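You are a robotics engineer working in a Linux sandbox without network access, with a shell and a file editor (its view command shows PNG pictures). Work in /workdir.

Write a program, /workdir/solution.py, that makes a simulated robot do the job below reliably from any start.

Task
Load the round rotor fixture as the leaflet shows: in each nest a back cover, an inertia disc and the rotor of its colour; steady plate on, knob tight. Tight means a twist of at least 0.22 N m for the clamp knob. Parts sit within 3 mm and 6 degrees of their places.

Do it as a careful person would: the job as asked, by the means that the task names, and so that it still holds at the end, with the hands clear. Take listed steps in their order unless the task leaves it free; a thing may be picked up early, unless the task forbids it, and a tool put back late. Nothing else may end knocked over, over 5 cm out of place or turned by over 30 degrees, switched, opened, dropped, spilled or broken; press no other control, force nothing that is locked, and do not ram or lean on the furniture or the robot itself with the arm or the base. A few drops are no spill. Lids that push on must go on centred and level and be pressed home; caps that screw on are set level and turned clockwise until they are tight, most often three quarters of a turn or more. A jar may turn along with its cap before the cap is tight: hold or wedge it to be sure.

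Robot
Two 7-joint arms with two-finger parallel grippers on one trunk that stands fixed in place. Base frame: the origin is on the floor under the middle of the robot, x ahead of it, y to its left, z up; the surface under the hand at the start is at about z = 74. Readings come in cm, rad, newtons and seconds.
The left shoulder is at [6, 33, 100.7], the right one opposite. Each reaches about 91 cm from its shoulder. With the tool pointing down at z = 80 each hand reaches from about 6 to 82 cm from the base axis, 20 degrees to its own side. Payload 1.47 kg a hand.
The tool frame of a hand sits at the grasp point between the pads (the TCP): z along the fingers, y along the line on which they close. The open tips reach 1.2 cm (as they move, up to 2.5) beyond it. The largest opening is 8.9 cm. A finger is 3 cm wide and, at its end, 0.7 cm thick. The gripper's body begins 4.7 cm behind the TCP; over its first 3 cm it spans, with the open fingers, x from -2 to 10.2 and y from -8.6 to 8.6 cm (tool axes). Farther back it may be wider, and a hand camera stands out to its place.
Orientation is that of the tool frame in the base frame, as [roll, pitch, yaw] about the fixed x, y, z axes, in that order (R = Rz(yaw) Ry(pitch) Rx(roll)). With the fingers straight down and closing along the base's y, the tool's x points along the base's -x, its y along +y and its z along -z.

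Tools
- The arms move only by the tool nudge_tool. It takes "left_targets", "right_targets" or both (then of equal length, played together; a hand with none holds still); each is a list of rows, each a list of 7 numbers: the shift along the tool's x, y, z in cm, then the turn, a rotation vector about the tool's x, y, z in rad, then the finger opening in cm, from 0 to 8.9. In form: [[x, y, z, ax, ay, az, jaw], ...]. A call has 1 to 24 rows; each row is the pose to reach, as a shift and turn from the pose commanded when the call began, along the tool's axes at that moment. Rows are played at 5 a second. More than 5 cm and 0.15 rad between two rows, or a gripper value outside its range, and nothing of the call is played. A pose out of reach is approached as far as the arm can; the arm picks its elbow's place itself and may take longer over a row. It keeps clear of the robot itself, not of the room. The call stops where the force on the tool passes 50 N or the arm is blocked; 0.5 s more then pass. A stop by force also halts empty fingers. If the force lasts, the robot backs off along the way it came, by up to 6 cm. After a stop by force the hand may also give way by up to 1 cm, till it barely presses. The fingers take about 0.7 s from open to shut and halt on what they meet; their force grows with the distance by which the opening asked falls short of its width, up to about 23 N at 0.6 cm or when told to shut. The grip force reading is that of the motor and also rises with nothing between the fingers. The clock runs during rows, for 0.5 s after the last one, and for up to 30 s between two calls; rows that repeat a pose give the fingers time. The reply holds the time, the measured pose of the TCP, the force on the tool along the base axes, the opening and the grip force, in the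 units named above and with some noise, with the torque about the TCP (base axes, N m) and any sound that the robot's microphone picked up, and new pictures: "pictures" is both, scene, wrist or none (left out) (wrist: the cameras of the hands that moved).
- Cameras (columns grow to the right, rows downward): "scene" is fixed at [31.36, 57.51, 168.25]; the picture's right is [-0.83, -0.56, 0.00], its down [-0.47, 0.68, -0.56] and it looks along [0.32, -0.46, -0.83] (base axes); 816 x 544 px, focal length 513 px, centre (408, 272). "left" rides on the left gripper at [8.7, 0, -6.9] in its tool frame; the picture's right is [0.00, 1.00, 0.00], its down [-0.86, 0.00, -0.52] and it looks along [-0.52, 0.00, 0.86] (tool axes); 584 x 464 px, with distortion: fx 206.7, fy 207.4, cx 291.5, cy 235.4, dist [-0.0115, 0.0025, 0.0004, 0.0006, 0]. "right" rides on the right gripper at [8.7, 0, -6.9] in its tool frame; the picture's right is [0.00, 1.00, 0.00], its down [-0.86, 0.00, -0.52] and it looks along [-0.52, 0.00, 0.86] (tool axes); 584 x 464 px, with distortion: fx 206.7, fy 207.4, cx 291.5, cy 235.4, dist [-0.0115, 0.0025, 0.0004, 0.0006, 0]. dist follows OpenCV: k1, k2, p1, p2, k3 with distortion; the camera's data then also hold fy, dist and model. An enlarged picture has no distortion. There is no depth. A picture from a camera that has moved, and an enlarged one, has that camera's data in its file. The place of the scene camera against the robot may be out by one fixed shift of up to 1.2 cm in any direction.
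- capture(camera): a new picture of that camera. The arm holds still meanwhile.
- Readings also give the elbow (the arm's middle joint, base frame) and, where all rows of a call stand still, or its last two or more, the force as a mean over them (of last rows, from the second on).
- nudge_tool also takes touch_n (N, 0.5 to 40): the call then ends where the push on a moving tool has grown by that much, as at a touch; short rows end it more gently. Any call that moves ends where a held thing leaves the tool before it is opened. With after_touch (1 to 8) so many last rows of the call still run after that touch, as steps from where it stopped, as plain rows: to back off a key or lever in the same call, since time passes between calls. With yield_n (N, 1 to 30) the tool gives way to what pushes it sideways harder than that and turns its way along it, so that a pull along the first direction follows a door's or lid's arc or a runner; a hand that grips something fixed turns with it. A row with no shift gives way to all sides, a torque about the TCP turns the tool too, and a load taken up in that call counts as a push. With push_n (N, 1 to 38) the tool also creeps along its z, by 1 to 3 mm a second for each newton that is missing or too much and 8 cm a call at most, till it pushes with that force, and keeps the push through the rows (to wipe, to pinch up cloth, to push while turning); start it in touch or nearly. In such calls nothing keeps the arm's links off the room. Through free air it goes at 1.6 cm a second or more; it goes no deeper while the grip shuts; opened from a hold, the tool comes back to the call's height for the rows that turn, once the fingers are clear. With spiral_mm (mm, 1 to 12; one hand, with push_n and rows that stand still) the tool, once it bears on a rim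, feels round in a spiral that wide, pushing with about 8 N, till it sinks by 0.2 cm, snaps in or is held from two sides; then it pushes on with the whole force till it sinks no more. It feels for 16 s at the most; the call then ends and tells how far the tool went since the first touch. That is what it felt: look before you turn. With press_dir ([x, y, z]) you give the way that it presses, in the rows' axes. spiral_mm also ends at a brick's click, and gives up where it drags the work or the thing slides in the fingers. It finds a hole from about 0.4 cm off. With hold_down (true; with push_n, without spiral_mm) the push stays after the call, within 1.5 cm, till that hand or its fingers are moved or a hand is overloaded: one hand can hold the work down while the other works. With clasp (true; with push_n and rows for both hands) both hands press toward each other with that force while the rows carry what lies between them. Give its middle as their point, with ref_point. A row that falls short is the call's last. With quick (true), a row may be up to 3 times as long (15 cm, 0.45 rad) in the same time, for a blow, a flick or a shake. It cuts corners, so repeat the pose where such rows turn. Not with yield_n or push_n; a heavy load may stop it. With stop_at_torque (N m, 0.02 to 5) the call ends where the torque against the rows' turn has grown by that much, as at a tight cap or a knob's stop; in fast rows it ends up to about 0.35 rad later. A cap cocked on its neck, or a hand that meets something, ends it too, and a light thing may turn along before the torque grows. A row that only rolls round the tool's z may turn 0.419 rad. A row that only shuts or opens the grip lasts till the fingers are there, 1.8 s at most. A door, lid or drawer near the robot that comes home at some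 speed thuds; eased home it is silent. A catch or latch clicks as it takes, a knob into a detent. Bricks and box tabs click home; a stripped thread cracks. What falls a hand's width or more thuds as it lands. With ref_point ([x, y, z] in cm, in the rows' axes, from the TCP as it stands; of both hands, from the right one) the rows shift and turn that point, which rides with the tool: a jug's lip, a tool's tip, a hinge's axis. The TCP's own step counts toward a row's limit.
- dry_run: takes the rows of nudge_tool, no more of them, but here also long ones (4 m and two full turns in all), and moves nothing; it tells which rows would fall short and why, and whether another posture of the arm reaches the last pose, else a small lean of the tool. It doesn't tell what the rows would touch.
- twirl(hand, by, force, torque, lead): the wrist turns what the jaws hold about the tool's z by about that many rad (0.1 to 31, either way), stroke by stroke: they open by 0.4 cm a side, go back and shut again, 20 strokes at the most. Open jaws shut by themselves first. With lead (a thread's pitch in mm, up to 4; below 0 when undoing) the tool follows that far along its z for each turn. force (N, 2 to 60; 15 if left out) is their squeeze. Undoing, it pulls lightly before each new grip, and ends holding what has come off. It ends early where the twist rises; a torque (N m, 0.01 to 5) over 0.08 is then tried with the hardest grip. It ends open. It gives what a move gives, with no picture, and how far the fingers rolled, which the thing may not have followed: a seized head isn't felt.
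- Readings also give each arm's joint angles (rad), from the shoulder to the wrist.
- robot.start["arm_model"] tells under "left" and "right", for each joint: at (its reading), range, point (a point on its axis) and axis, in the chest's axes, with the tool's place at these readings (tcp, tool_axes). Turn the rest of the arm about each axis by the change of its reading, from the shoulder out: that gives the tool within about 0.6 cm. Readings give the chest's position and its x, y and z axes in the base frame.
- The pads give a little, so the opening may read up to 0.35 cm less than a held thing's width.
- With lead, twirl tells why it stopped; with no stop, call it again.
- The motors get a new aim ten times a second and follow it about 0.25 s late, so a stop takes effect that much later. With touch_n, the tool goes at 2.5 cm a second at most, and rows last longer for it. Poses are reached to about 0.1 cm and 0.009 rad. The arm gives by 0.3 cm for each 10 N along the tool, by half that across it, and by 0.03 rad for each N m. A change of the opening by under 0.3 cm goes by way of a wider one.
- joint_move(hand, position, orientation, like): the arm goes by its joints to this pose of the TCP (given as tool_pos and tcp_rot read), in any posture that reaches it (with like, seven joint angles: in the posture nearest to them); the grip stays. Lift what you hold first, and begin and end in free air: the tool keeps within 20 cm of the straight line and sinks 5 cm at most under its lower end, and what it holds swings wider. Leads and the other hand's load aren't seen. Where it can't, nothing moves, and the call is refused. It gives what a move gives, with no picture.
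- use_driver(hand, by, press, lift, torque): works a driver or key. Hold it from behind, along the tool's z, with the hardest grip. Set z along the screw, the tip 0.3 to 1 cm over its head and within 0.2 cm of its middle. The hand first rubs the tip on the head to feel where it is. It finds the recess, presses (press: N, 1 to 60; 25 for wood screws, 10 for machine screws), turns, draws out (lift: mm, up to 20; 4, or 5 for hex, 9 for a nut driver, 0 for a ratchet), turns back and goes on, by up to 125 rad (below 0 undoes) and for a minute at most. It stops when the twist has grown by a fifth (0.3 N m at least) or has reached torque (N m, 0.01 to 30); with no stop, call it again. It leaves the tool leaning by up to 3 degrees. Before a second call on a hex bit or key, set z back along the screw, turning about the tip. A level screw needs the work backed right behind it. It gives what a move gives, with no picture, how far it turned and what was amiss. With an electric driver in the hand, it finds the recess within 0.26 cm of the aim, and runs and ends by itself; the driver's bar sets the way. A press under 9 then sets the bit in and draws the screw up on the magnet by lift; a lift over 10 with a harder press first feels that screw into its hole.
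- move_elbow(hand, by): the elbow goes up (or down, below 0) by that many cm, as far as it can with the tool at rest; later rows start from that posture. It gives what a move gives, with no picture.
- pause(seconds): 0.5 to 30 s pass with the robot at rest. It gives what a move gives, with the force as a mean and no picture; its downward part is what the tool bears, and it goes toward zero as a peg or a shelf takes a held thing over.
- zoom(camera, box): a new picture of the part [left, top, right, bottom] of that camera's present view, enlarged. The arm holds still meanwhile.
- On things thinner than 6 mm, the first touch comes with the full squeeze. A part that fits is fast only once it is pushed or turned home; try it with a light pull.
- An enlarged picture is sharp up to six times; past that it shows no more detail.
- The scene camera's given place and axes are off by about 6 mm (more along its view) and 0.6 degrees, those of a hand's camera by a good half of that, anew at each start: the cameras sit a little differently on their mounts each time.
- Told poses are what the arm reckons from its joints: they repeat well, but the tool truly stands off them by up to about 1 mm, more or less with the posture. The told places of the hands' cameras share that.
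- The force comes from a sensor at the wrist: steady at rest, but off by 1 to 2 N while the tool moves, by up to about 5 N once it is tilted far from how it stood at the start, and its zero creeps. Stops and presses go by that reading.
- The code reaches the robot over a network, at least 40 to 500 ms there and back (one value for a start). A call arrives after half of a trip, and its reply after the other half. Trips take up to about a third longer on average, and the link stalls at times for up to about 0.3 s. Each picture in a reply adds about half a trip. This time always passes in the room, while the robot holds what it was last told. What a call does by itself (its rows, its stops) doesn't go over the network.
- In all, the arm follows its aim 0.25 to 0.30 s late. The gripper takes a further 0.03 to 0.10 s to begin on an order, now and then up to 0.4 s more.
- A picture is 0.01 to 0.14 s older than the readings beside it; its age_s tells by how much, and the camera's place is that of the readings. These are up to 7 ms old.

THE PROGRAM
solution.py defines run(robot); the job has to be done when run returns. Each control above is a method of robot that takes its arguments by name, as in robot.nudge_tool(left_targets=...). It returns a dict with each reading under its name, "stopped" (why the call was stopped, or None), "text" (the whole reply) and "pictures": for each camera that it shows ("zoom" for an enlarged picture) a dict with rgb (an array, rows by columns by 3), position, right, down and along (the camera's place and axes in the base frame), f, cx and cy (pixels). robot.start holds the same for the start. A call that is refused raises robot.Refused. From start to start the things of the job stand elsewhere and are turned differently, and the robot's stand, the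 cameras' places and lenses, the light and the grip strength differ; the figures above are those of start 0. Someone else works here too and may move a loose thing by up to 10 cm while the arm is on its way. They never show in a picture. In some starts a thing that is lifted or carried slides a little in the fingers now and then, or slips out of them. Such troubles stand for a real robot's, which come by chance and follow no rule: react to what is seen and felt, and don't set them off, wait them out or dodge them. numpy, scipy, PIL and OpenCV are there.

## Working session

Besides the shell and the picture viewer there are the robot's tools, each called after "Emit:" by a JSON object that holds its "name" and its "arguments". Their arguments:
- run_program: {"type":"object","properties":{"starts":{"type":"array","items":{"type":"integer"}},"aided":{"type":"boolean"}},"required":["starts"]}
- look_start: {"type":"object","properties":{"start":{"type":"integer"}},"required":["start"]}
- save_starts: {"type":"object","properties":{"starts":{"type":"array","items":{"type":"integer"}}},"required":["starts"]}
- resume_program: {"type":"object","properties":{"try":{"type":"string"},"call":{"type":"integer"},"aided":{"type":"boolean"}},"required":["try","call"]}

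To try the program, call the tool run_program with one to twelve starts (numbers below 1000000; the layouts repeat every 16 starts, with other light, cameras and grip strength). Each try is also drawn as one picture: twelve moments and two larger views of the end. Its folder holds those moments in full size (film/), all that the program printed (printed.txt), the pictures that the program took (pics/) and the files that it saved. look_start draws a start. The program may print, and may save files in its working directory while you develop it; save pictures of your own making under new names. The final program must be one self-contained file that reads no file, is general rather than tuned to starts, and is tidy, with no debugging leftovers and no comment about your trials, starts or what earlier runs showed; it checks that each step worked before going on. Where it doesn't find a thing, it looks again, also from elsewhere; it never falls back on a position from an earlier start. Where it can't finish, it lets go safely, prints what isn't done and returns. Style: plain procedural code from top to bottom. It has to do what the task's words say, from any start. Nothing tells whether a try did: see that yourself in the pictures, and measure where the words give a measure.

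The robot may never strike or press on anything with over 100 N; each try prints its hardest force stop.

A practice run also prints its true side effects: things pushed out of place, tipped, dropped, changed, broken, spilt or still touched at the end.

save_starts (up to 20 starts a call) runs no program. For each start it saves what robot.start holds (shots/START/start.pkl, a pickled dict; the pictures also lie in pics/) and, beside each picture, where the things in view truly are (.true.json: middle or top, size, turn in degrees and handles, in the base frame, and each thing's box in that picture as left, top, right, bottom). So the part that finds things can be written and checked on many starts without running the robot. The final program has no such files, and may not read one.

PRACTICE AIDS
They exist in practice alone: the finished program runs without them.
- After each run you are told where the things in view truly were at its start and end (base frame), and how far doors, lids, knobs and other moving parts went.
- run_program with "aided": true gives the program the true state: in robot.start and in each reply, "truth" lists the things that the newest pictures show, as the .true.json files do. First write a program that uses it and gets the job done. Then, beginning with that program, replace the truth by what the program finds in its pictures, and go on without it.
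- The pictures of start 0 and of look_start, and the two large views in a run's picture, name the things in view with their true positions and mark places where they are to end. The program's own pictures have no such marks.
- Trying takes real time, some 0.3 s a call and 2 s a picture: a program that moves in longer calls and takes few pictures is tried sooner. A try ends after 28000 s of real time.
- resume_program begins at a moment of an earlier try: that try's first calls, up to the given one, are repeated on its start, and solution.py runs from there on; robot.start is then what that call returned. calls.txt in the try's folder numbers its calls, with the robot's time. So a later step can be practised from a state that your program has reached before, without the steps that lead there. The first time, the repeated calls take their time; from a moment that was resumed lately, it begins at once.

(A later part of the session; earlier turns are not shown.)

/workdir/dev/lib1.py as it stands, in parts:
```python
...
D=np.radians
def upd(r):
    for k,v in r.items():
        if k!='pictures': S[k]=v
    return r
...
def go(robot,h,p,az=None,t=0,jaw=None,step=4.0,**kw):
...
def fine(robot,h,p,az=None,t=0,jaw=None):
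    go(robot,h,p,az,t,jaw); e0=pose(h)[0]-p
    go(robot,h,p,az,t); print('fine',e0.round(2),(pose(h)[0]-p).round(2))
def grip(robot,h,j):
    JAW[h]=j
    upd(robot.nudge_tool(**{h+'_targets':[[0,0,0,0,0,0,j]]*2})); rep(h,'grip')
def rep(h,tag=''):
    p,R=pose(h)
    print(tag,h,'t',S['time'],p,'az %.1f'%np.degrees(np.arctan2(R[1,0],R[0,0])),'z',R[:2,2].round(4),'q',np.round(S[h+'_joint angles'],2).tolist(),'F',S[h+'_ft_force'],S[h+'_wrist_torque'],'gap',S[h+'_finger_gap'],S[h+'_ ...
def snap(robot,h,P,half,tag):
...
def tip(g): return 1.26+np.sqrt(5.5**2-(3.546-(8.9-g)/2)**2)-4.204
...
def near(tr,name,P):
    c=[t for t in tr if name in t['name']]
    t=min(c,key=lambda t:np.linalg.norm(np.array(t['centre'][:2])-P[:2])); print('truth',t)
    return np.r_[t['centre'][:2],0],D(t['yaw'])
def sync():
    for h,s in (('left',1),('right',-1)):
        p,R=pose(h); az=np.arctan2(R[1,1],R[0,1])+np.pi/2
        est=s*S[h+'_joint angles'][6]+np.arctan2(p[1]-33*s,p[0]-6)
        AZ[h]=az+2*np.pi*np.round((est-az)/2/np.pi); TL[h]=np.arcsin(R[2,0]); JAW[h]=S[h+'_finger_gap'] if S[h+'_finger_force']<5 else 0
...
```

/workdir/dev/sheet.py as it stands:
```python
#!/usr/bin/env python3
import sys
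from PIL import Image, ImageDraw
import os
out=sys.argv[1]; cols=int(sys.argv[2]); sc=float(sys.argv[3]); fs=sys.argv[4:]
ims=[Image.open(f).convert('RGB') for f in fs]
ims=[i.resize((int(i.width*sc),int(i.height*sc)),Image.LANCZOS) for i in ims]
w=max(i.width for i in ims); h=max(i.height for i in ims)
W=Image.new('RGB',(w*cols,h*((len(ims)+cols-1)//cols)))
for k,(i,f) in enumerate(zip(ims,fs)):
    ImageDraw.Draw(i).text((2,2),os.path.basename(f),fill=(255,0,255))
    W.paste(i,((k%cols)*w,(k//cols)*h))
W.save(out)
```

View /tmp/a.png

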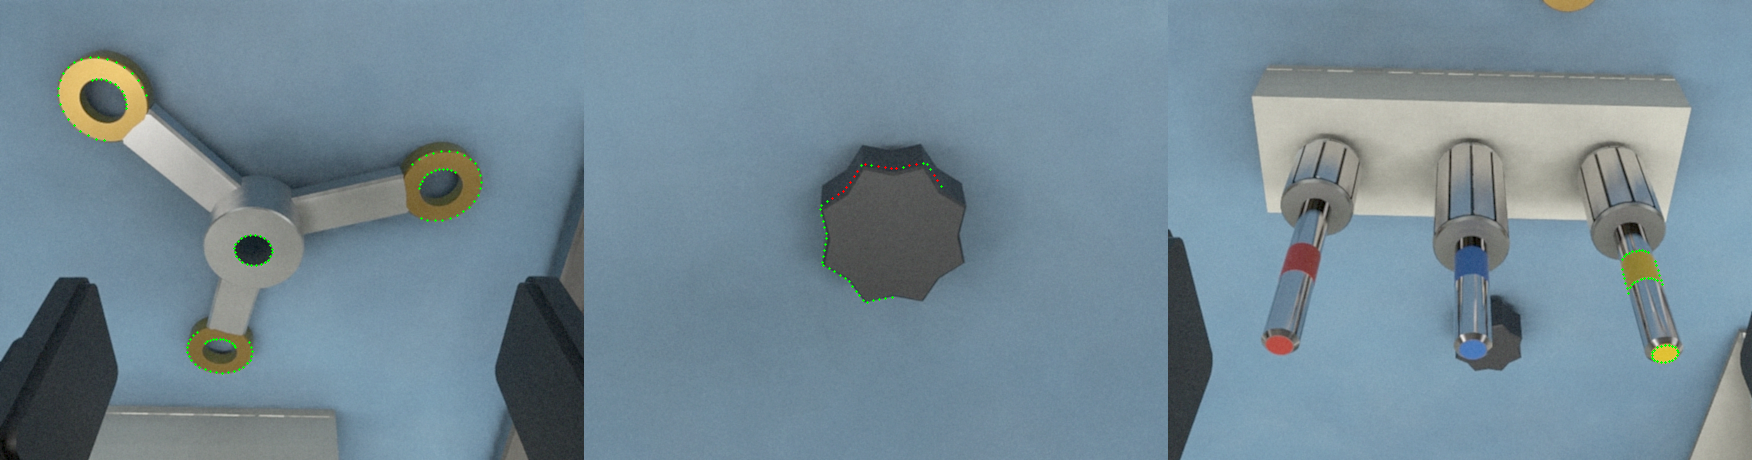

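```bash
cd /workdir && cat dev/lib1.py - > solution.py <<'EOF'
def run(robot):
    upd(robot.start); sync(); h='right'
    F=np.array([58.41,0.52,0]); P=np.array([51.2,-22.4,0]); az=D(44)
    go(robot,h,P+Z*81,az,jaw=5.0); fine(robot,h,P+Z*(75+tip(3.2)),az); grip(robot,h,0)
    snap(robot,h,P+Z*75,9,'plate_grip')
    go(robot,h,P+Z*96,step=2); rep(h,'lift'); go(robot,h,F+Z*96,D(60),step=2)
    fine(robot,h,F+Z*(90.9+1+tip(3.2)),D(60)); snap(robot,h,F+Z*90.5,9,'plate_over')
    go(robot,h,F+Z*(89.8+1+tip(3.2)),step=0.15,touch_n=4); rep(h,'mid'); snap(robot,h,F+Z*90,9,'plate_over')
    go(robot,h,F+Z*89.5,step=0.2,touch_n=6); rep(h,'seat'); snap(robot,h,F+Z*88,9,'plate_in')
    grip(robot,h,4.5); go(robot,h,F+Z*97); print(snap(robot,h,F+Z*88,9,'plate_set')[-2:])
    K=np.array([77.3,-27.2,0]); az=D(-112+90+22.5)
    go(robot,h,K+[-8,0,92],az,jaw=5.5); go(robot,h,K+[-1,0,82]); K,y=near(snap(robot,h,K+Z*75,4,'knob_pre'),'knob',K)
    go(robot,h,K+Z*80); fine(robot,h,K+Z*(74.9+tip(3.5))); grip(robot,h,0); snap(robot,h,K+Z*76,4,'knob_grip')
    go(robot,h,K+Z*80,step=2); go(robot,h,K+[-8,0,90],step=2); go(robot,h,K+[-12,10,97],step=2); go(robot,h,F+Z*97,D(30),step=2)
    fine(robot,h,F+Z*(90.9+0.9+tip(3.5))); snap(robot,h,F+Z*91,4,'knob_over')
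    go(robot,h,F+Z*91,step=0.15,touch_n=4); rep(h,'seat'); near(snap(robot,h,F+Z*91,4,'knob_on'),'knob',F)
    for k in range(4):
        r=upd(robot.twirl(hand=h,by=12,force=15,torque=0.3,lead=1.25)); print(r['stopped'],'|',r['text'].split('chest axes')[1].split('\n',1)[1:]); rep(h,'twirl')
        near(snap(robot,h,F+Z*91,4,'knob_tw'),'knob',F)
        if r['stopped']: break
EOF
```

```text
(no output)
```

Emit:
{"name": "resume_program", "arguments": {"try": "007_start0", "call": 206, "aided": true}}

```text
start 0: the program ran to its end; ended at 614 s after 42 calls; force stops 0; side effects: none; picture: runs/008_start0/film.png
truly, at the start (base frame, cm): small back cover middle [66.7, 22.5, 74.9], turned -89.0 degrees; small inertia disc middle [73.4, -2.6, 74.7], turned -49.0 degrees; red banded short rotor middle [64.9, -34.3, 80.8], turned -92.0 degrees; small back cover middle [55.7, 33.1, 74.9], turned -116.0 degrees; small inertia disc middle [59.3, 18.4, 74.7], turned -73.0 degrees; yellow banded short rotor middle [65.3, -22.3, 80.8], turned -92.0 degrees; small back cover middle [60.7, 43.3, 74.9], turned -56.0 degrees; small inertia disc middle [33.9, 33.3, 74.7], turned 99.0 degrees; blue banded short rotor middle [65.1, -28.3, 80.8], turned -92.0 degrees; steady plate middle [50.9, -20.8, 75.1], turned 14.0 degrees; clamp knob middle [77.3, -27.2, 75.2], turned -112.0 degrees
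truly, at the end (base frame, cm): small back cover middle [65.1, 0.5, 77.5], turned -90.0 degrees; small inertia disc middle [55.1, -5.1, 78.6], turned -158.0 degrees; red banded short rotor middle [55.3, 6.2, 83.2], turned 42.0 degrees; small back cover middle [55.3, 6.2, 77.5], turned 30.0 degrees; small inertia disc middle [65.1, 0.4, 78.6], turned -66.0 degrees; yellow banded short rotor middle [65.3, 0.5, 83.3], turned -80.0 degrees; small back cover middle [55.2, -5.1, 77.5], turned 150.0 degrees; small inertia disc middle [55.3, 6.3, 78.6], turned -138.0 degrees; blue banded short rotor middle [59.3, -1.9, 81.7], turned 134.0 degrees; steady plate middle [51.1, -20.9, 75.1], turned 8.0 degrees; clamp knob middle [58.5, 0.5, 90.2], turned -82.0 degrees; rotor fixture leaflet middle [89.2, 7.1, 87.3], turned -94.0 degrees; short rotor holder middle [65.1, -28.3, 75.4], turned -92.0 degrees
.2, 7.1, 87.3], 'size': [42.0, 19.3, 26.5], 'yaw': -94.0, 'tilt': 0, 'foot_top_z': [74.0, 100.5]}, {'name': 'short rotor holder', 'centre': [65.1, -28.3, 75.4], 'size': [18.0, 6.0, 2.9], 'yaw': -92.0, 'tilt': 0, 'foot_top_z': [74.0, 76.9]}]
truth {'name': 'clamp knob', 'centre': [77.3, -27.2, 75.2], 'size': [3.5, 3.5, 2.4], 'yaw': -112.0, 'tilt': 0, 'foot_top_z': [74.0, 76.4]}
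fine [ 0.02  0.02 -0.09] [ 0.07 -0.03  0.08]
grip right t 432.5 [ 77.38 -27.25  77.49] az 0.7 z [ 0.002  -0.0036] q [0.18, 1.2, -0.25, 0.73, 0.24, 1.23, -0.01] F [0.1, -0.4, -0.7] [0.07, 0.02, 0.0] gap 3.49 22.4
fine [0.02 0.11 0.17] [ 0.08  0.03 -0.09]
STOP stopped in row 8 (right hand): the force on the tool changed by as muc
seat right t 446.5 [58.52  0.55 93.29] az 30.3 z [0.0025 0.0056] q [0.7, 0.56, -0.18, 1.38, 0.11, 1.2, -0.02] F [3.3, 1.5, -0.5] [0.07, 0.01, 0.02] gap 3.49 23.2
truth {'name': 'clamp knob', 'centre': [58.5, 0.5, 90.9], 'size': [3.5, 3.5, 2.4], 'yaw': -82.0, 'tilt': 0, 'foot_top_z': [89.7, 92.1]}
None | ['fingers rolled: 12.008\nstrokes: 5']
twirl right t 489.1 [58.47  0.51 92.9 ] az -117.7 z [0.0105 0.0058] q [0.84, 0.57, -0.37, 1.4, 0.21, 1.19, 2.5] F [-0.1, -0.7, -0.5] [0.1, 0.0, 0.01] gap 5.19 0.0
truth {'name': 'clamp knob', 'centre': [58.5, 0.5, 90.7], 'size': [3.5, 3.5, 2.4], 'yaw': -49.0, 'tilt': 0, 'foot_top_z': [89.5, 91.9]}
None | ['fingers rolled: 12.008\nstrokes: 5']
twirl right t 539.4 [58.45  0.57 92.7 ] az -85.7 z [ 0.0177 -0.0007] q [0.7, 0.55, -0.18, 1.41, 0.09, 1.17, 2.01] F [0.1, -0.6, -0.2] [0.1, 0.03, 0.01] gap 5.19 0.0
truth {'name': 'clamp knob', 'centre': [58.5, 0.5, 90.5], 'size': [3.5, 3.5, 2.4], 'yaw': -17.0, 'tilt': 0, 'foot_top_z': [89.3, 91.7]}
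None | ['fingers rolled: 12.008\nstrokes: 5']
twirl right t 589.2 [58.44  0.52 92.47] az -53.7 z [0.0265 0.0021] q [0.61, 0.54, -0.05, 1.43, 0.02, 1.15, 1.5] F [0.0, -0.4, -0.3] [0.07, 0.01, 0.01] gap 5.19 0.1
truth {'name': 'clamp knob', 'centre': [58.5, 0.5, 90.2], 'size': [3.5, 3.5, 2.4], 'yaw': 16.0, 'tilt': 0, 'foot_top_z': [89.0, 91.4]}
the twist at the wrist rose to the torque asked for | ['fingers rolled: 1.501\nstrokes: 3\nstopped: the twist at the wrist rose to the torque asked for']
twirl right t 613.5 [58.46  0.52 92.51] az 71.2 z [0.0253 0.0041] q [0.34, 0.56, 0.31, 1.43, -0.19, 1.16, -0.56] F [0.0, -0.5, -0.6] [0.07, 0.02, 0.01] gap 5.19 0.1
truth {'name': 'clamp knob', 'centre': [58.5, 0.5, 90.2], 'size': [3.5, 3.5, 2.4], 'yaw': -82.0, 'tilt': 0, 'foot_top_z': [89.0, 91.4]}
```

```bash
cd /workdir/runs/008_start0 && cut -c1-200 printed.txt | sed 's/ q \[[^]]*\]//; s/.size.: \[[^]]*\], //' | head -16; fs=$(ls pics/*zoom.png); python3 ../../dev/sheet.py /tmp/a.png 4 0.7 $(echo "$fs" | sed -n '1,3p;5,9p')
```

```text
fine [0.03 0.01 0.05] [-0.03  0.   -0.06]
grip right t 407.2 [ 51.19 -22.41  77.47] az 44.0 z [-0.0047  0.0005] F [-0.2, -0.6, -0.3] [0.12, 0.03, 0.02] gap 3.36 22.5
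STOP stopped in row 10 (right hand): the held thing left the tool; the comm
lift right t 410.0 [ 51.11 -22.42  92.91] az 44.0 z [ 0.0146 -0.0007] F [0.4, -0.1, 1.0] [0.02, 0.06, 0.0] gap 0.0 17.5
fine [-0.03 -0.05 -0.07] [ 0.03 -0.04  0.06]
mid right t 417.6 [58.35  0.55 93.27] az 60.0 z [-0.0029 -0.0018] F [-0.1, -0.4, -0.5] [0.05, -0.03, 0.02] gap 0.0 17.7
STOP stopped in row 5 (right hand): the force on the tool changed by as muc
seat right t 419.5 [58.36  0.55 93.08] az 60.0 z [-0.0029 -0.0018] F [0.0, -0.6, 0.1] [0.04, 0.05, 0.01] gap 0.0 17.5
grip right t 421.1 [58.36  0.49 93.04] az 60.0 z [0.0039 0.0035] F [0.1, -0.4, -0.5] [0.05, 0.02, 0.01] gap 4.48 0.0
[{'name': 'rotor fixture leaflet', 'centre': [89.2, 7.1, 87.3], 'yaw': -94.0, 'tilt': 0, 'foot_top_z': [74.0, 100.5]}, {'name': 'short rotor holder', 'centre': [65.1, -28.3
truth {'name': 'clamp knob', 'centre': [77.3, -27.2, 75.2], 'yaw': -112.0, 'tilt': 0, 'foot_top_z': [74.0, 76.4]}
fine [ 0.02  0.02 -0.09] [ 0.07 -0.03  0.08]
grip right t 432.5 [ 77.38 -27.25  77.49] az 0.7 z [ 0.002  -0.0036] F [0.1, -0.4, -0.7] [0.07, 0.02, 0.0] gap 3.49 22.4
fine [0.02 0.11 0.17] [ 0.08  0.03 -0.09]
STOP stopped in row 8 (right hand): the force on the tool changed by as muc
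seat right t 446.5 [58.52  0.55 93.29] az 30.3 z [0.0025 0.0056] F [3.3, 1.5, -0.5] [0.07, 0.01, 0.02] gap 3.49 23.2
```

View /tmp/a.png

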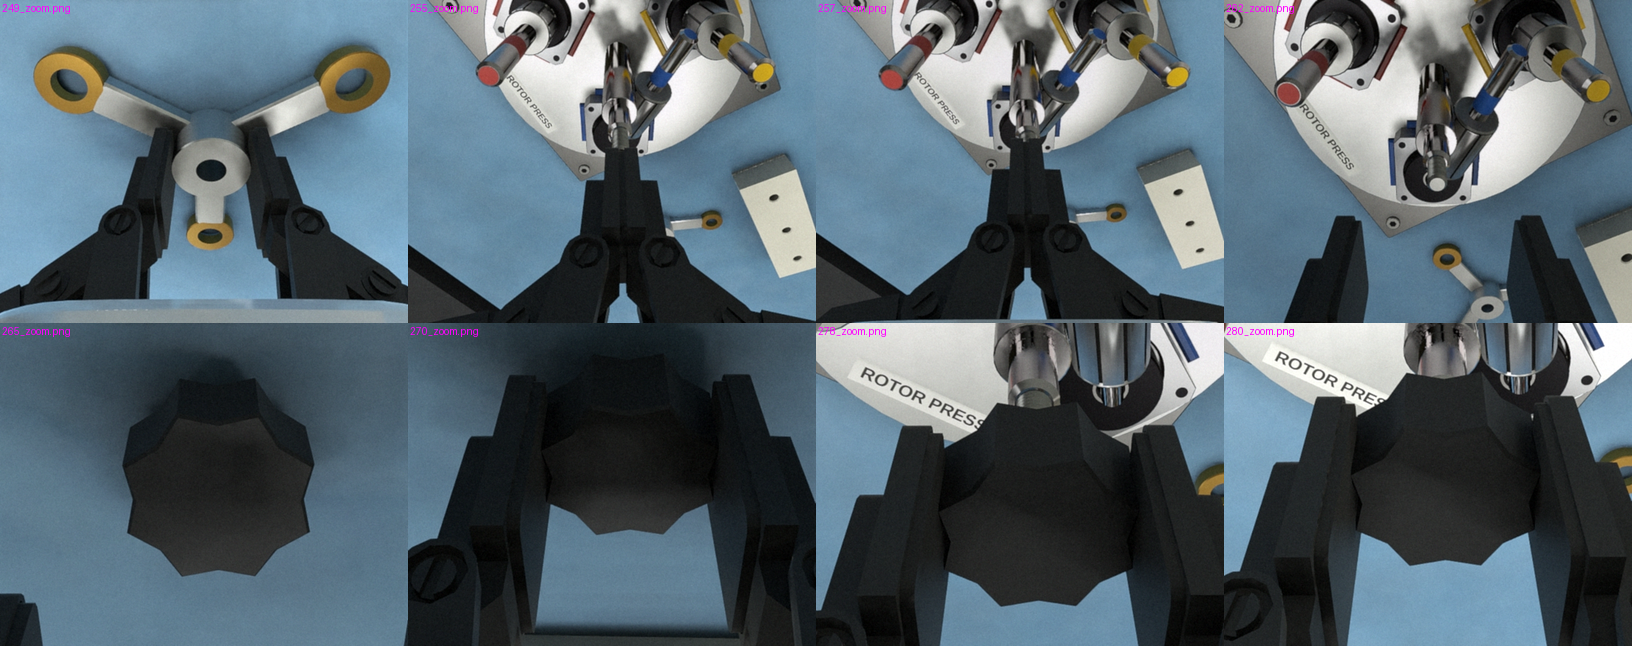

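```bash
cd /workdir/runs/008_start0 && ls film; sed -n '204,216p' calls.txt; grep -n "truth\|STOP" printed.txt | cut -c1-300 | head -3; python3 - <<'EOF'
import pickle
L=pickle.load(open('log.pkl','rb'))
for e in L[:2]:
    print(e['tag'],e['p'])
    for t in e['truth']:
        if 'rotor' in t['name'] or 'plate' in t['name']: print('  ',t)
EOF
python3 ../../dev/sheet.py /tmp/a.png 3 0.7 $(ls film/*.png | head -6)
```

```text
00_115s.png
01_129s.png
02_155s.png
03_176s.png
04_208s.png
05_233s.png
06_306s.png
07_349s.png
08_393s.png
09_437s.png
10_539s.png
11_614s.png
204 396.5 s nudge_tool
205 400.5 s nudge_tool
206 402.0 s nudge_tool
207 404.0 s nudge_tool
208 404.8 s nudge_tool
209 405.7 s nudge_tool
210 407.2 s nudge_tool
211 407.3 s zoom
212 410.0 s nudge_tool
213 413.2 s nudge_tool
214 414.2 s nudge_tool
215 415.1 s nudge_tool
216 415.3 s zoom
3:STOP stopped in row 10 (right hand): the held thing left the tool; the comm
7:STOP stopped in row 5 (right hand): the force on the tool changed by as muc
11:truth {'name': 'clamp knob', 'centre': [77.3, -27.2, 75.2], 'size': [3.5, 3.5, 2.4], 'yaw': -112.0, 'tilt': 0, 'foot_top_z': [74.0, 76.4]}
plate_grip [ 51.19 -22.41  77.47]
   {'name': 'steady plate', 'centre': [50.8, -20.8, 75.1], 'size': [14.2, 12.7, 2.2], 'yaw': 14.0, 'tilt': 0, 'foot_top_z': [74.0, 76.2]}
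   {'name': 'short rotor holder', 'centre': [65.1, -28.3, 75.4], 'size': [18.0, 6.0, 2.9], 'yaw': -92.0, 'tilt': 0, 'foot_top_z': [74.0, 76.9]}
plate_over [58.44  0.48 94.47]
   {'name': 'red banded short rotor', 'centre': [55.3, 6.2, 83.2], 'size': [2.9, 2.9, 12.5], 'yaw': 42.0, 'tilt': 0, 'foot_top_z': [77.0, 89.5]}
   {'name': 'yellow banded short rotor', 'centre': [65.3, 0.5, 83.3], 'size': [2.9, 2.9, 12.5], 'yaw': -80.0, 'tilt': 2, 'foot_top_z': [77.0, 89.6]}
   {'name': 'blue banded short rotor', 'centre': [59.3, -1.9, 81.7], 'size': [2.9, 2.9, 12.5], 'yaw': 134.0, 'tilt': 67, 'foot_top_z': [77.7, 85.8]}
   {'name': 'steady plate', 'centre': [51.1, -20.9, 75.1], 'size': [14.2, 12.7, 2.2], 'yaw': 8.0, 'tilt': 0, 'foot_top_z': [74.0, 76.2]}
   {'name': 'rotor fixture leaflet', 'centre': [89.2, 7.1, 87.3], 'size': [42.0, 19.3, 26.5], 'yaw': -94.0, 'tilt': 0, 'foot_top_z': [74.0, 100.5]}
   {'name': 'short rotor holder', 'centre': [65.1, -28.3, 75.4], 'size': [18.0, 6.0, 2.9], 'yaw': -92.0, 'tilt': 0, 'foot_top_z': [74.0, 76.9]}
```

View /tmp/a.png

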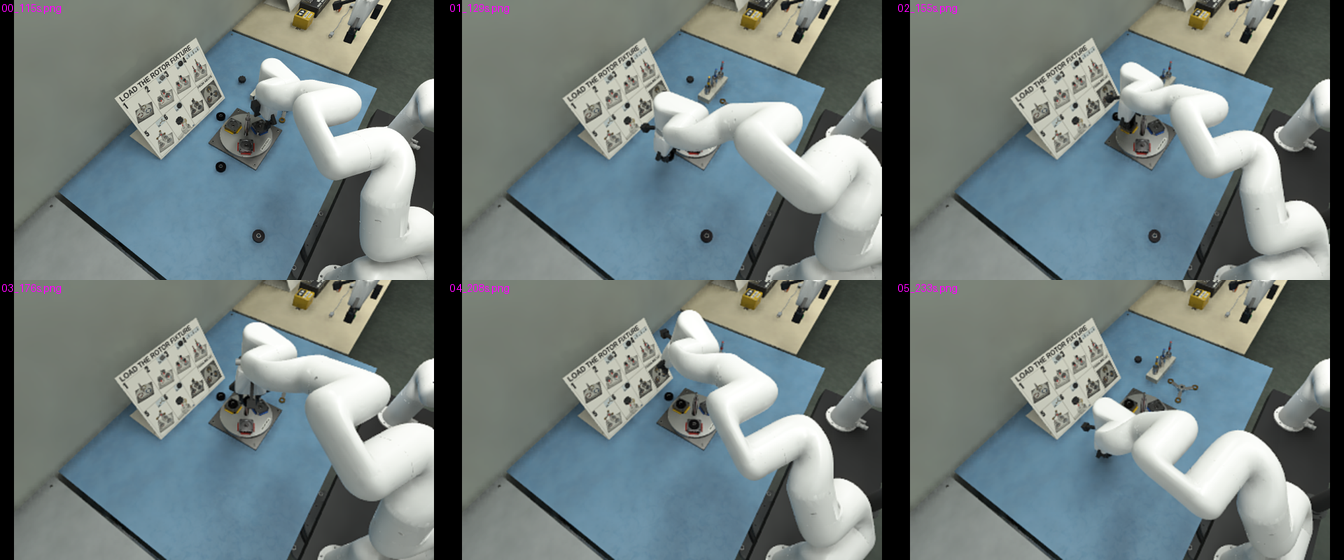

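```bash
cd /workdir; ls; ls dev runs shots | head -80; cat dev/lib1.py
```

```text
dev
pics
runs
shots
show_truth.py
solution.py
start0
dev:
lib0.py
lib1.py
meas0.py
meas1.py
meas2.py
meas3.py
meas4.py
meas5.py
ortho.py
sheet.py
vis0.py

runs:
002_start0
003_start0
004_start0
005_start0
006_start0
007_start0
008_start0

shots:
0
1
10
11
12
13
14
15
2
3
4
5
6
7
8
9
import numpy as np, pickle
from scipy.spatial.transform import Rotation as Rot
S={}; LOG=[]; JAW={'left':8.9,'right':8.9}; AZ={'left':-np.pi,'right':np.pi}; TL={'left':0,'right':0}
D=np.radians
def upd(r):
    for k,v in r.items():
        if k!='pictures': S[k]=v
    return r
def pose(h): return np.array(S[h+'_tool_pos'],float), Rot.from_euler('xyz', S[h+'_tcp_rot']).as_matrix()
def frame(az,t=0):
    c,s=np.cos(az),np.sin(az)
    return np.array([[c,s,0],[s,-c,0],[0,0,-1.0]])@Rot.from_rotvec([0,t,0]).as_matrix()
def go(robot,h,p,az=None,t=0,jaw=None,step=4.0,**kw):
    p=np.array(p,float); p0,_=pose(h); a0=AZ[h]; t0=TL[h]
    if az is None: az=a0
    if jaw is not None: JAW[h]=jaw
    n=max(1,int(np.ceil(max(np.linalg.norm(p-p0)/step,(abs(az-a0)+abs(t-t0))/0.13))))
    W=[(p0+(p-p0)*i/n,frame(a0+(az-a0)*i/n,t0+(t-t0)*i/n)) for i in range(1,n+1)]
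    for k in range(0,n,22):
        q,R=pose(h)
        rows=[[float(x) for x in list(R.T@(a-q))+list(Rot.from_matrix(R.T@B).as_rotvec())+[JAW[h]]] for a,B in W[k:k+22]]
        r=upd(robot.nudge_tool(**{h+'_targets':rows},**kw))
        if r['stopped']: print('STOP',r['stopped'][:70]); break
    AZ[h]=az; TL[h]=t
    return r
def fine(robot,h,p,az=None,t=0,jaw=None):
    go(robot,h,p,az,t,jaw); e0=pose(h)[0]-p
    go(robot,h,p,az,t); print('fine',e0.round(2),(pose(h)[0]-p).round(2))
def grip(robot,h,j):
    JAW[h]=j
    upd(robot.nudge_tool(**{h+'_targets':[[0,0,0,0,0,0,j]]*2})); rep(h,'grip')
def rep(h,tag=''):
    p,R=pose(h)
    print(tag,h,'t',S['time'],p,'az %.1f'%np.degrees(np.arctan2(R[1,0],R[0,0])),'z',R[:2,2].round(4),'q',np.round(S[h+'_joint angles'],2).tolist(),'F',S[h+'_ft_force'],S[h+'_wrist_torque'],'gap',S[h+'_finger_gap'],S[h+'_finger_force'])
def snap(robot,h,P,half,tag):
    p,R=pose(h); d=np.array(P)-p-R@[8.7,0,-6.9]
    z=d@R@[-0.517,0,0.856]; u=291.5+206.7*(d@R[:,1])/z; v=235.4+206.7*(d@R@[-0.856,0,-0.517])/z
    hw=max(half*206.7/z,49); hh=hw*464/584
    u=min(max(u,hw),584-hw); v=min(max(v,hh),464-hh)
    r=robot.zoom(camera=h,box=[int(u-hw),int(v-hh),int(u+hw),int(v+hh)])
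    LOG.append(dict(tag=tag,h=h,p=p,R=R,pic=r['pictures']['zoom'],gap=S[h+'_finger_gap'],truth=r.get('truth')))
    pickle.dump(LOG,open('log.pkl','wb'))
    return r.get('truth')
def tip(g): return 1.26+np.sqrt(5.5**2-(3.546-(8.9-g)/2)**2)-4.204
def u(a): return np.array([np.cos(a),np.sin(a),0])
Z=np.array([0,0,1.])
def near(tr,name,P):
    c=[t for t in tr if name in t['name']]
    t=min(c,key=lambda t:np.linalg.norm(np.array(t['centre'][:2])-P[:2])); print('truth',t)
    return np.r_[t['centre'][:2],0],D(t['yaw'])
def sync():
    for h,s in (('left',1),('right',-1)):
        p,R=pose(h); az=np.arctan2(R[1,1],R[0,1])+np.pi/2
        est=s*S[h+'_joint angles'][6]+np.arctan2(p[1]-33*s,p[0]-6)
        AZ[h]=az+2*np.pi*np.round((est-az)/2/np.pi); TL[h]=np.arcsin(R[2,0]); JAW[h]=S[h+'_finger_gap'] if S[h+'_finger_force']<5 else 0
def spiral(robot,h,mm,push):
    r=upd(robot.nudge_tool(**{h+'_targets':[[0,0,0,0,0,0,JAW[h]]]*3},push_n=push,spiral_mm=mm))
    print('SPIRAL',r['stopped'],'|',r['text'].split('chest axes')[1].split('\n',1)[1:]); rep(h,'spiral')
def fetch(robot,h,name,P,z,jaw,az=0):
    for k in range(5):
        go(robot,h,P+Z*92,az,jaw=jaw)
        P,y=near(snap(robot,h,P+Z*75,14,name+'_pre'),name,P)
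        go(robot,h,P+Z*(z+3)); fine(robot,h,P+Z*z); grip(robot,h,0)
        if not go(robot,h,P+Z*86,step=2)['stopped']: return P
```

```bash
cd /workdir; cat dev/vis0.py dev/meas3.py dev/ortho.py
```

```text
import numpy as np, cv2, pickle
from scipy.spatial.transform import Rotation
from scipy.optimize import least_squares
DARK=np.array([-1,-1,-1])/3.; BRIGHT=-DARK
TINT={'yellow':np.array([.5,.5,-1.]),'red':np.array([1,-.5,-.5]),'blue':np.array([-.7,-.3,1.])}
WARM=np.array([1.,0,-1])
def turn(v): return Rotation.from_rotvec(v).as_matrix()
def mkcam(pic,c):
    A=np.array([pic['right'],pic['down'],pic['along']]).T
    U,_,V=np.linalg.svd(A); A=U@V
    return dict(C=pic['position']+A@c[:3],A=A@turn(c[3:6]),f=pic['f']*(1+(c[6] if len(c)>6 else 0)),c=np.array([pic['cx'],pic['cy']]),rgb=pic['rgb'])
def project(cam,P):
    d=(P-cam['C'])@cam['A']
    return cam['c']+cam['f']*d[...,:2]/d[...,2:]
def join(parts): return tuple(np.concatenate(x) for x in zip(*parts))
def line(a,b,w,n):
    a,b=np.array(a,float),np.array(b,float); s=np.linspace(0.08,0.92,n)[:,None]
    return a+s*(b-a),np.tile((b-a)/np.linalg.norm(b-a),(n,1)),np.tile(w,(n,1))
def arc(c,r,w,n,a0=0,a1=2*np.pi):
    a=a0+(a1-a0)*(np.arange(n)+.5)/n
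    return np.array(c)+r*np.c_[np.cos(a),np.sin(a),0*a],np.c_[-np.sin(a),np.cos(a),0*a],np.tile(w,(n,1))
def sample(img,uv):
    uv=uv.astype(np.float32); sh=uv.shape[:-1]; uv=uv.reshape(sh[0],-1,2)
    return cv2.remap(img,uv[...,0],uv[...,1],cv2.INTER_LINEAR,borderMode=cv2.BORDER_REPLICATE).reshape(sh+img.shape[2:])
def edges(cam,P,T,W,reach):
    uv=project(cam,P); t=project(cam,P+0.01*T)-uv; t/=np.linalg.norm(t,axis=1,keepdims=True)
    n=np.c_[-t[:,1],t[:,0]]
    s=np.arange(-reach-3,reach+3.1,0.5)
    img=cv2.GaussianBlur(cam['rgb'].astype(np.float32),(0,0),0.8)
    prof=sum(sample(img,uv[:,None]+s[None,:,None]*n[:,None]+k*t[:,None]) for k in (-1.5,0,1.5))/3
    lin=np.einsum('nsc,nc->ns',prof/(prof.mean(1,keepdims=True)+10),W)
    g=lin[:,:-4]-lin[:,4:]; s=s[2:-2]
    k=np.argmax((g*np.exp(-0.5*(s/reach)**2))[:,1:-1]*((g[:,1:-1]>=g[:,2:])&(g[:,1:-1]>=g[:,:-2])),1)+1
    i=np.arange(len(k)); a,b,c=g[i,k-1],g[i,k],g[i,k+1]
    off=s[k]+0.5*np.clip(0.5*(a-c)/(a-2*b+c-1e-9),-1,1)
    H,Wd=img.shape[:2]
    ok=(b>0.04)&(uv[:,0]>4)&(uv[:,1]>4)&(uv[:,0]<Wd-5)&(uv[:,1]<H-5)
    return uv+off[:,None]*n,n,ok
def place(m,x,y,z,a):
    R=turn([0,0,a]); return m[0]@R.T+[x,y,z],m[1]@R.T,m[2]
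def overlay(cam,P,q=None,ok=None):
    im=cv2.resize((255*(cam['rgb']/255.)**.7).astype(np.uint8),None,fx=1,fy=1)
    for i,u in enumerate(project(cam,P)):
        cv2.circle(im,tuple(np.round(u).astype(int).tolist()),1,(0,255,0) if ok is None or ok[i] else (255,0,0),-1)
    return im
def bundle(views,model,x0,prior,reaches=(12,6,3,2,2),names=None):
    """model(x,i)->(cam,(P,T,W))"""
    x=np.array(x0,float); x0=x.copy(); prior=np.array(prior,float)
    for reach in reaches:
        obs=[]
        for i in views:
            cam,m=model(x,i); obs.append(edges(cam,*m,reach))
        def res(x):
            r=[]
            for i,(q,n,ok) in zip(views,obs):
                cam,m=model(x,i); r.append((((project(cam,m[0])-q)*n).sum(1))[ok])
            return np.concatenate(r+[(x-x0)/prior*0.5])
        for it in range(3):
            r=res(x); J=np.stack([(res(x+1e-5*e)-r)/1e-5 for e in np.eye(len(x))],1)
            w=1/(1+(r/(reach/4))**2); w[-len(x):]=1
            x=x-np.linalg.solve(J.T@(J*w[:,None]),J.T@(w*r))
    r=res(x)[:-len(x)]
    print('median |r| px',np.median(abs(r)).round(3),'inl',(abs(r)<1).mean().round(2))
    return x,obs
import sys; sys.path.insert(0,'dev')
from vis0 import *
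L=pickle.load(open('runs/004_start0/log.pkl','rb'))+pickle.load(open('runs/005_start0/log.pkl','rb'))
X=np.load('/tmp/cal0.npy')
views=[i for i,e in enumerate(L) if e['tag']=='fix' and i not in (2,3)]+[36+6]
def ribs(eye,Rn,w,hl,hw,h1,h2,ch):
    parts=[]
    for k,col in enumerate(('yellow','red','blue')):
        b=k*2*np.pi/3
        for j in range(4):
            R=turn([0,0,b+j*np.pi/2]); c=np.array([Rn*np.cos(b),Rn*np.sin(b),0])+R@[w,0,0]
            e=R.T@(eye-c)
            for s,(a,l,n) in enumerate(((hw,hl,8),(hl,hw,1),(hw,hl,8),(hl,hw,1))):
                Q=turn([0,0,s*np.pi/2]); ex=(Q.T@e); slope=(a-ex[0])/ex[2]
                cand=[(a,0),(a,h1),(a-ch,h2)]
                d,z=max(cand,key=lambda t:t[0]+slope*t[1])
                m=line([d,-l+ch*(n>1),z],[d,l-ch*(n>1),z],TINT[col],n) if n>1 else line([d,-0.01,z],[d,0.01,z],TINT[col],2)
                parts.append((m[0]@(R@Q).T+c,m[1]@(R@Q).T,m[2]))
    return join(parts)
nv=len(views)
def model(x,i):
    c=x[11:18] if L[i]['h']=='left' else x[18:25]
    cam=mkcam(L[i]['pic'],c); k=views.index(i); d=x[25+6*k:31+6*k]
    cam['C']=cam['C']+d[:3]; cam['A']=turn(d[3:])@cam['A']
    eye=turn([0,0,-x[3]])@(cam['C']-x[:3])
    return cam,place(ribs(eye,*x[4:11]),*x[:4])
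x0=np.r_[58.42,0.51,76.4,0,6.6,3.2,2.0,0.22,0.25,0.4,0.15,X[6:12],0,X[12:18],0,np.zeros(6*nv)]
pr=np.r_[[1]*3,.1,[.3]*7,[1,1,1,.03,.03,.03,1e-5]*2,[.03,.03,.03,.0005,.0005,.0005]*nv]
x,obs=bundle(views,model,x0,pr,(5,3,2))
np.set_printoptions(precision=4,suppress=True,linewidth=150)
print(x[:11]); print(x[11:25].reshape(2,7)); print(x[25:].reshape(-1,6))
np.save('/tmp/cal1.npy',x[11:25].reshape(2,7))
ims=[]
for i in (1,9,42):
    cam,m=model(x,i); ims.append(overlay(cam,m[0],None,obs[views.index(i)][2]))
cv2.imwrite('/tmp/a.png',np.hstack([i[:460] for i in ims])[...,::-1])
import pickle, numpy as np, cv2, sys
def project(pic,P):
    d=(P-pic['position'])@np.array([pic['right'],pic['down'],pic['along']]).T
    x,y=d[...,0]/d[...,2],d[...,1]/d[...,2]
    if 'dist' in pic:
        k1,k2,p1,p2,k3=pic['dist']; r2=x*x+y*y; g=1+k1*r2+k2*r2*r2
        x,y=x*g+2*p1*x*y+p2*(r2+2*x*x),y*g+p1*(r2+2*y*y)+2*p2*x*y
    return np.stack([pic['cx']+pic['f']*x,pic['cy']+pic.get('fy',pic['f'])*y],-1)
def ortho(pic,z,x0,x1,y0,y1,res):
    X,Y=np.meshgrid(np.arange(x1,x0,-res),np.arange(y1,y0,-res),indexing='ij')
    uv=project(pic,np.stack([X,Y,X*0+z],-1)).astype(np.float32)
    return cv2.remap(pic['rgb'],uv[...,0],uv[...,1],cv2.INTER_LINEAR)
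if __name__=='__main__':
    ims=[]
    for s in range(16):
        st=pickle.load(open(f'shots/{s}/start.pkl','rb'))
        pic=st['pictures']['left']
        im=ortho(pic,76.6,25,95,-25,30,0.2)
        hsv=cv2.cvtColor(im,cv2.COLOR_RGB2HSV).astype(int)
        for x in range(30,95,10): cv2.line(im,(0,int((95-x)*5)),(275,int((95-x)*5)),(255,0,255),1); cv2.putText(im,str(x),(0,int((95-x)*5)),0,0.4,(255,0,0))
        for y in range(-20,30,10): cv2.line(im,(int((30-y)*5),0),(int((30-y)*5),350),(255,0,255) if y else (0,255,0),1)
        ims.append(im)
    W=np.vstack([np.hstack(ims[:8]),np.hstack(ims[8:])])
    cv2.imwrite('/tmp/a.png',W[...,::-1])
```

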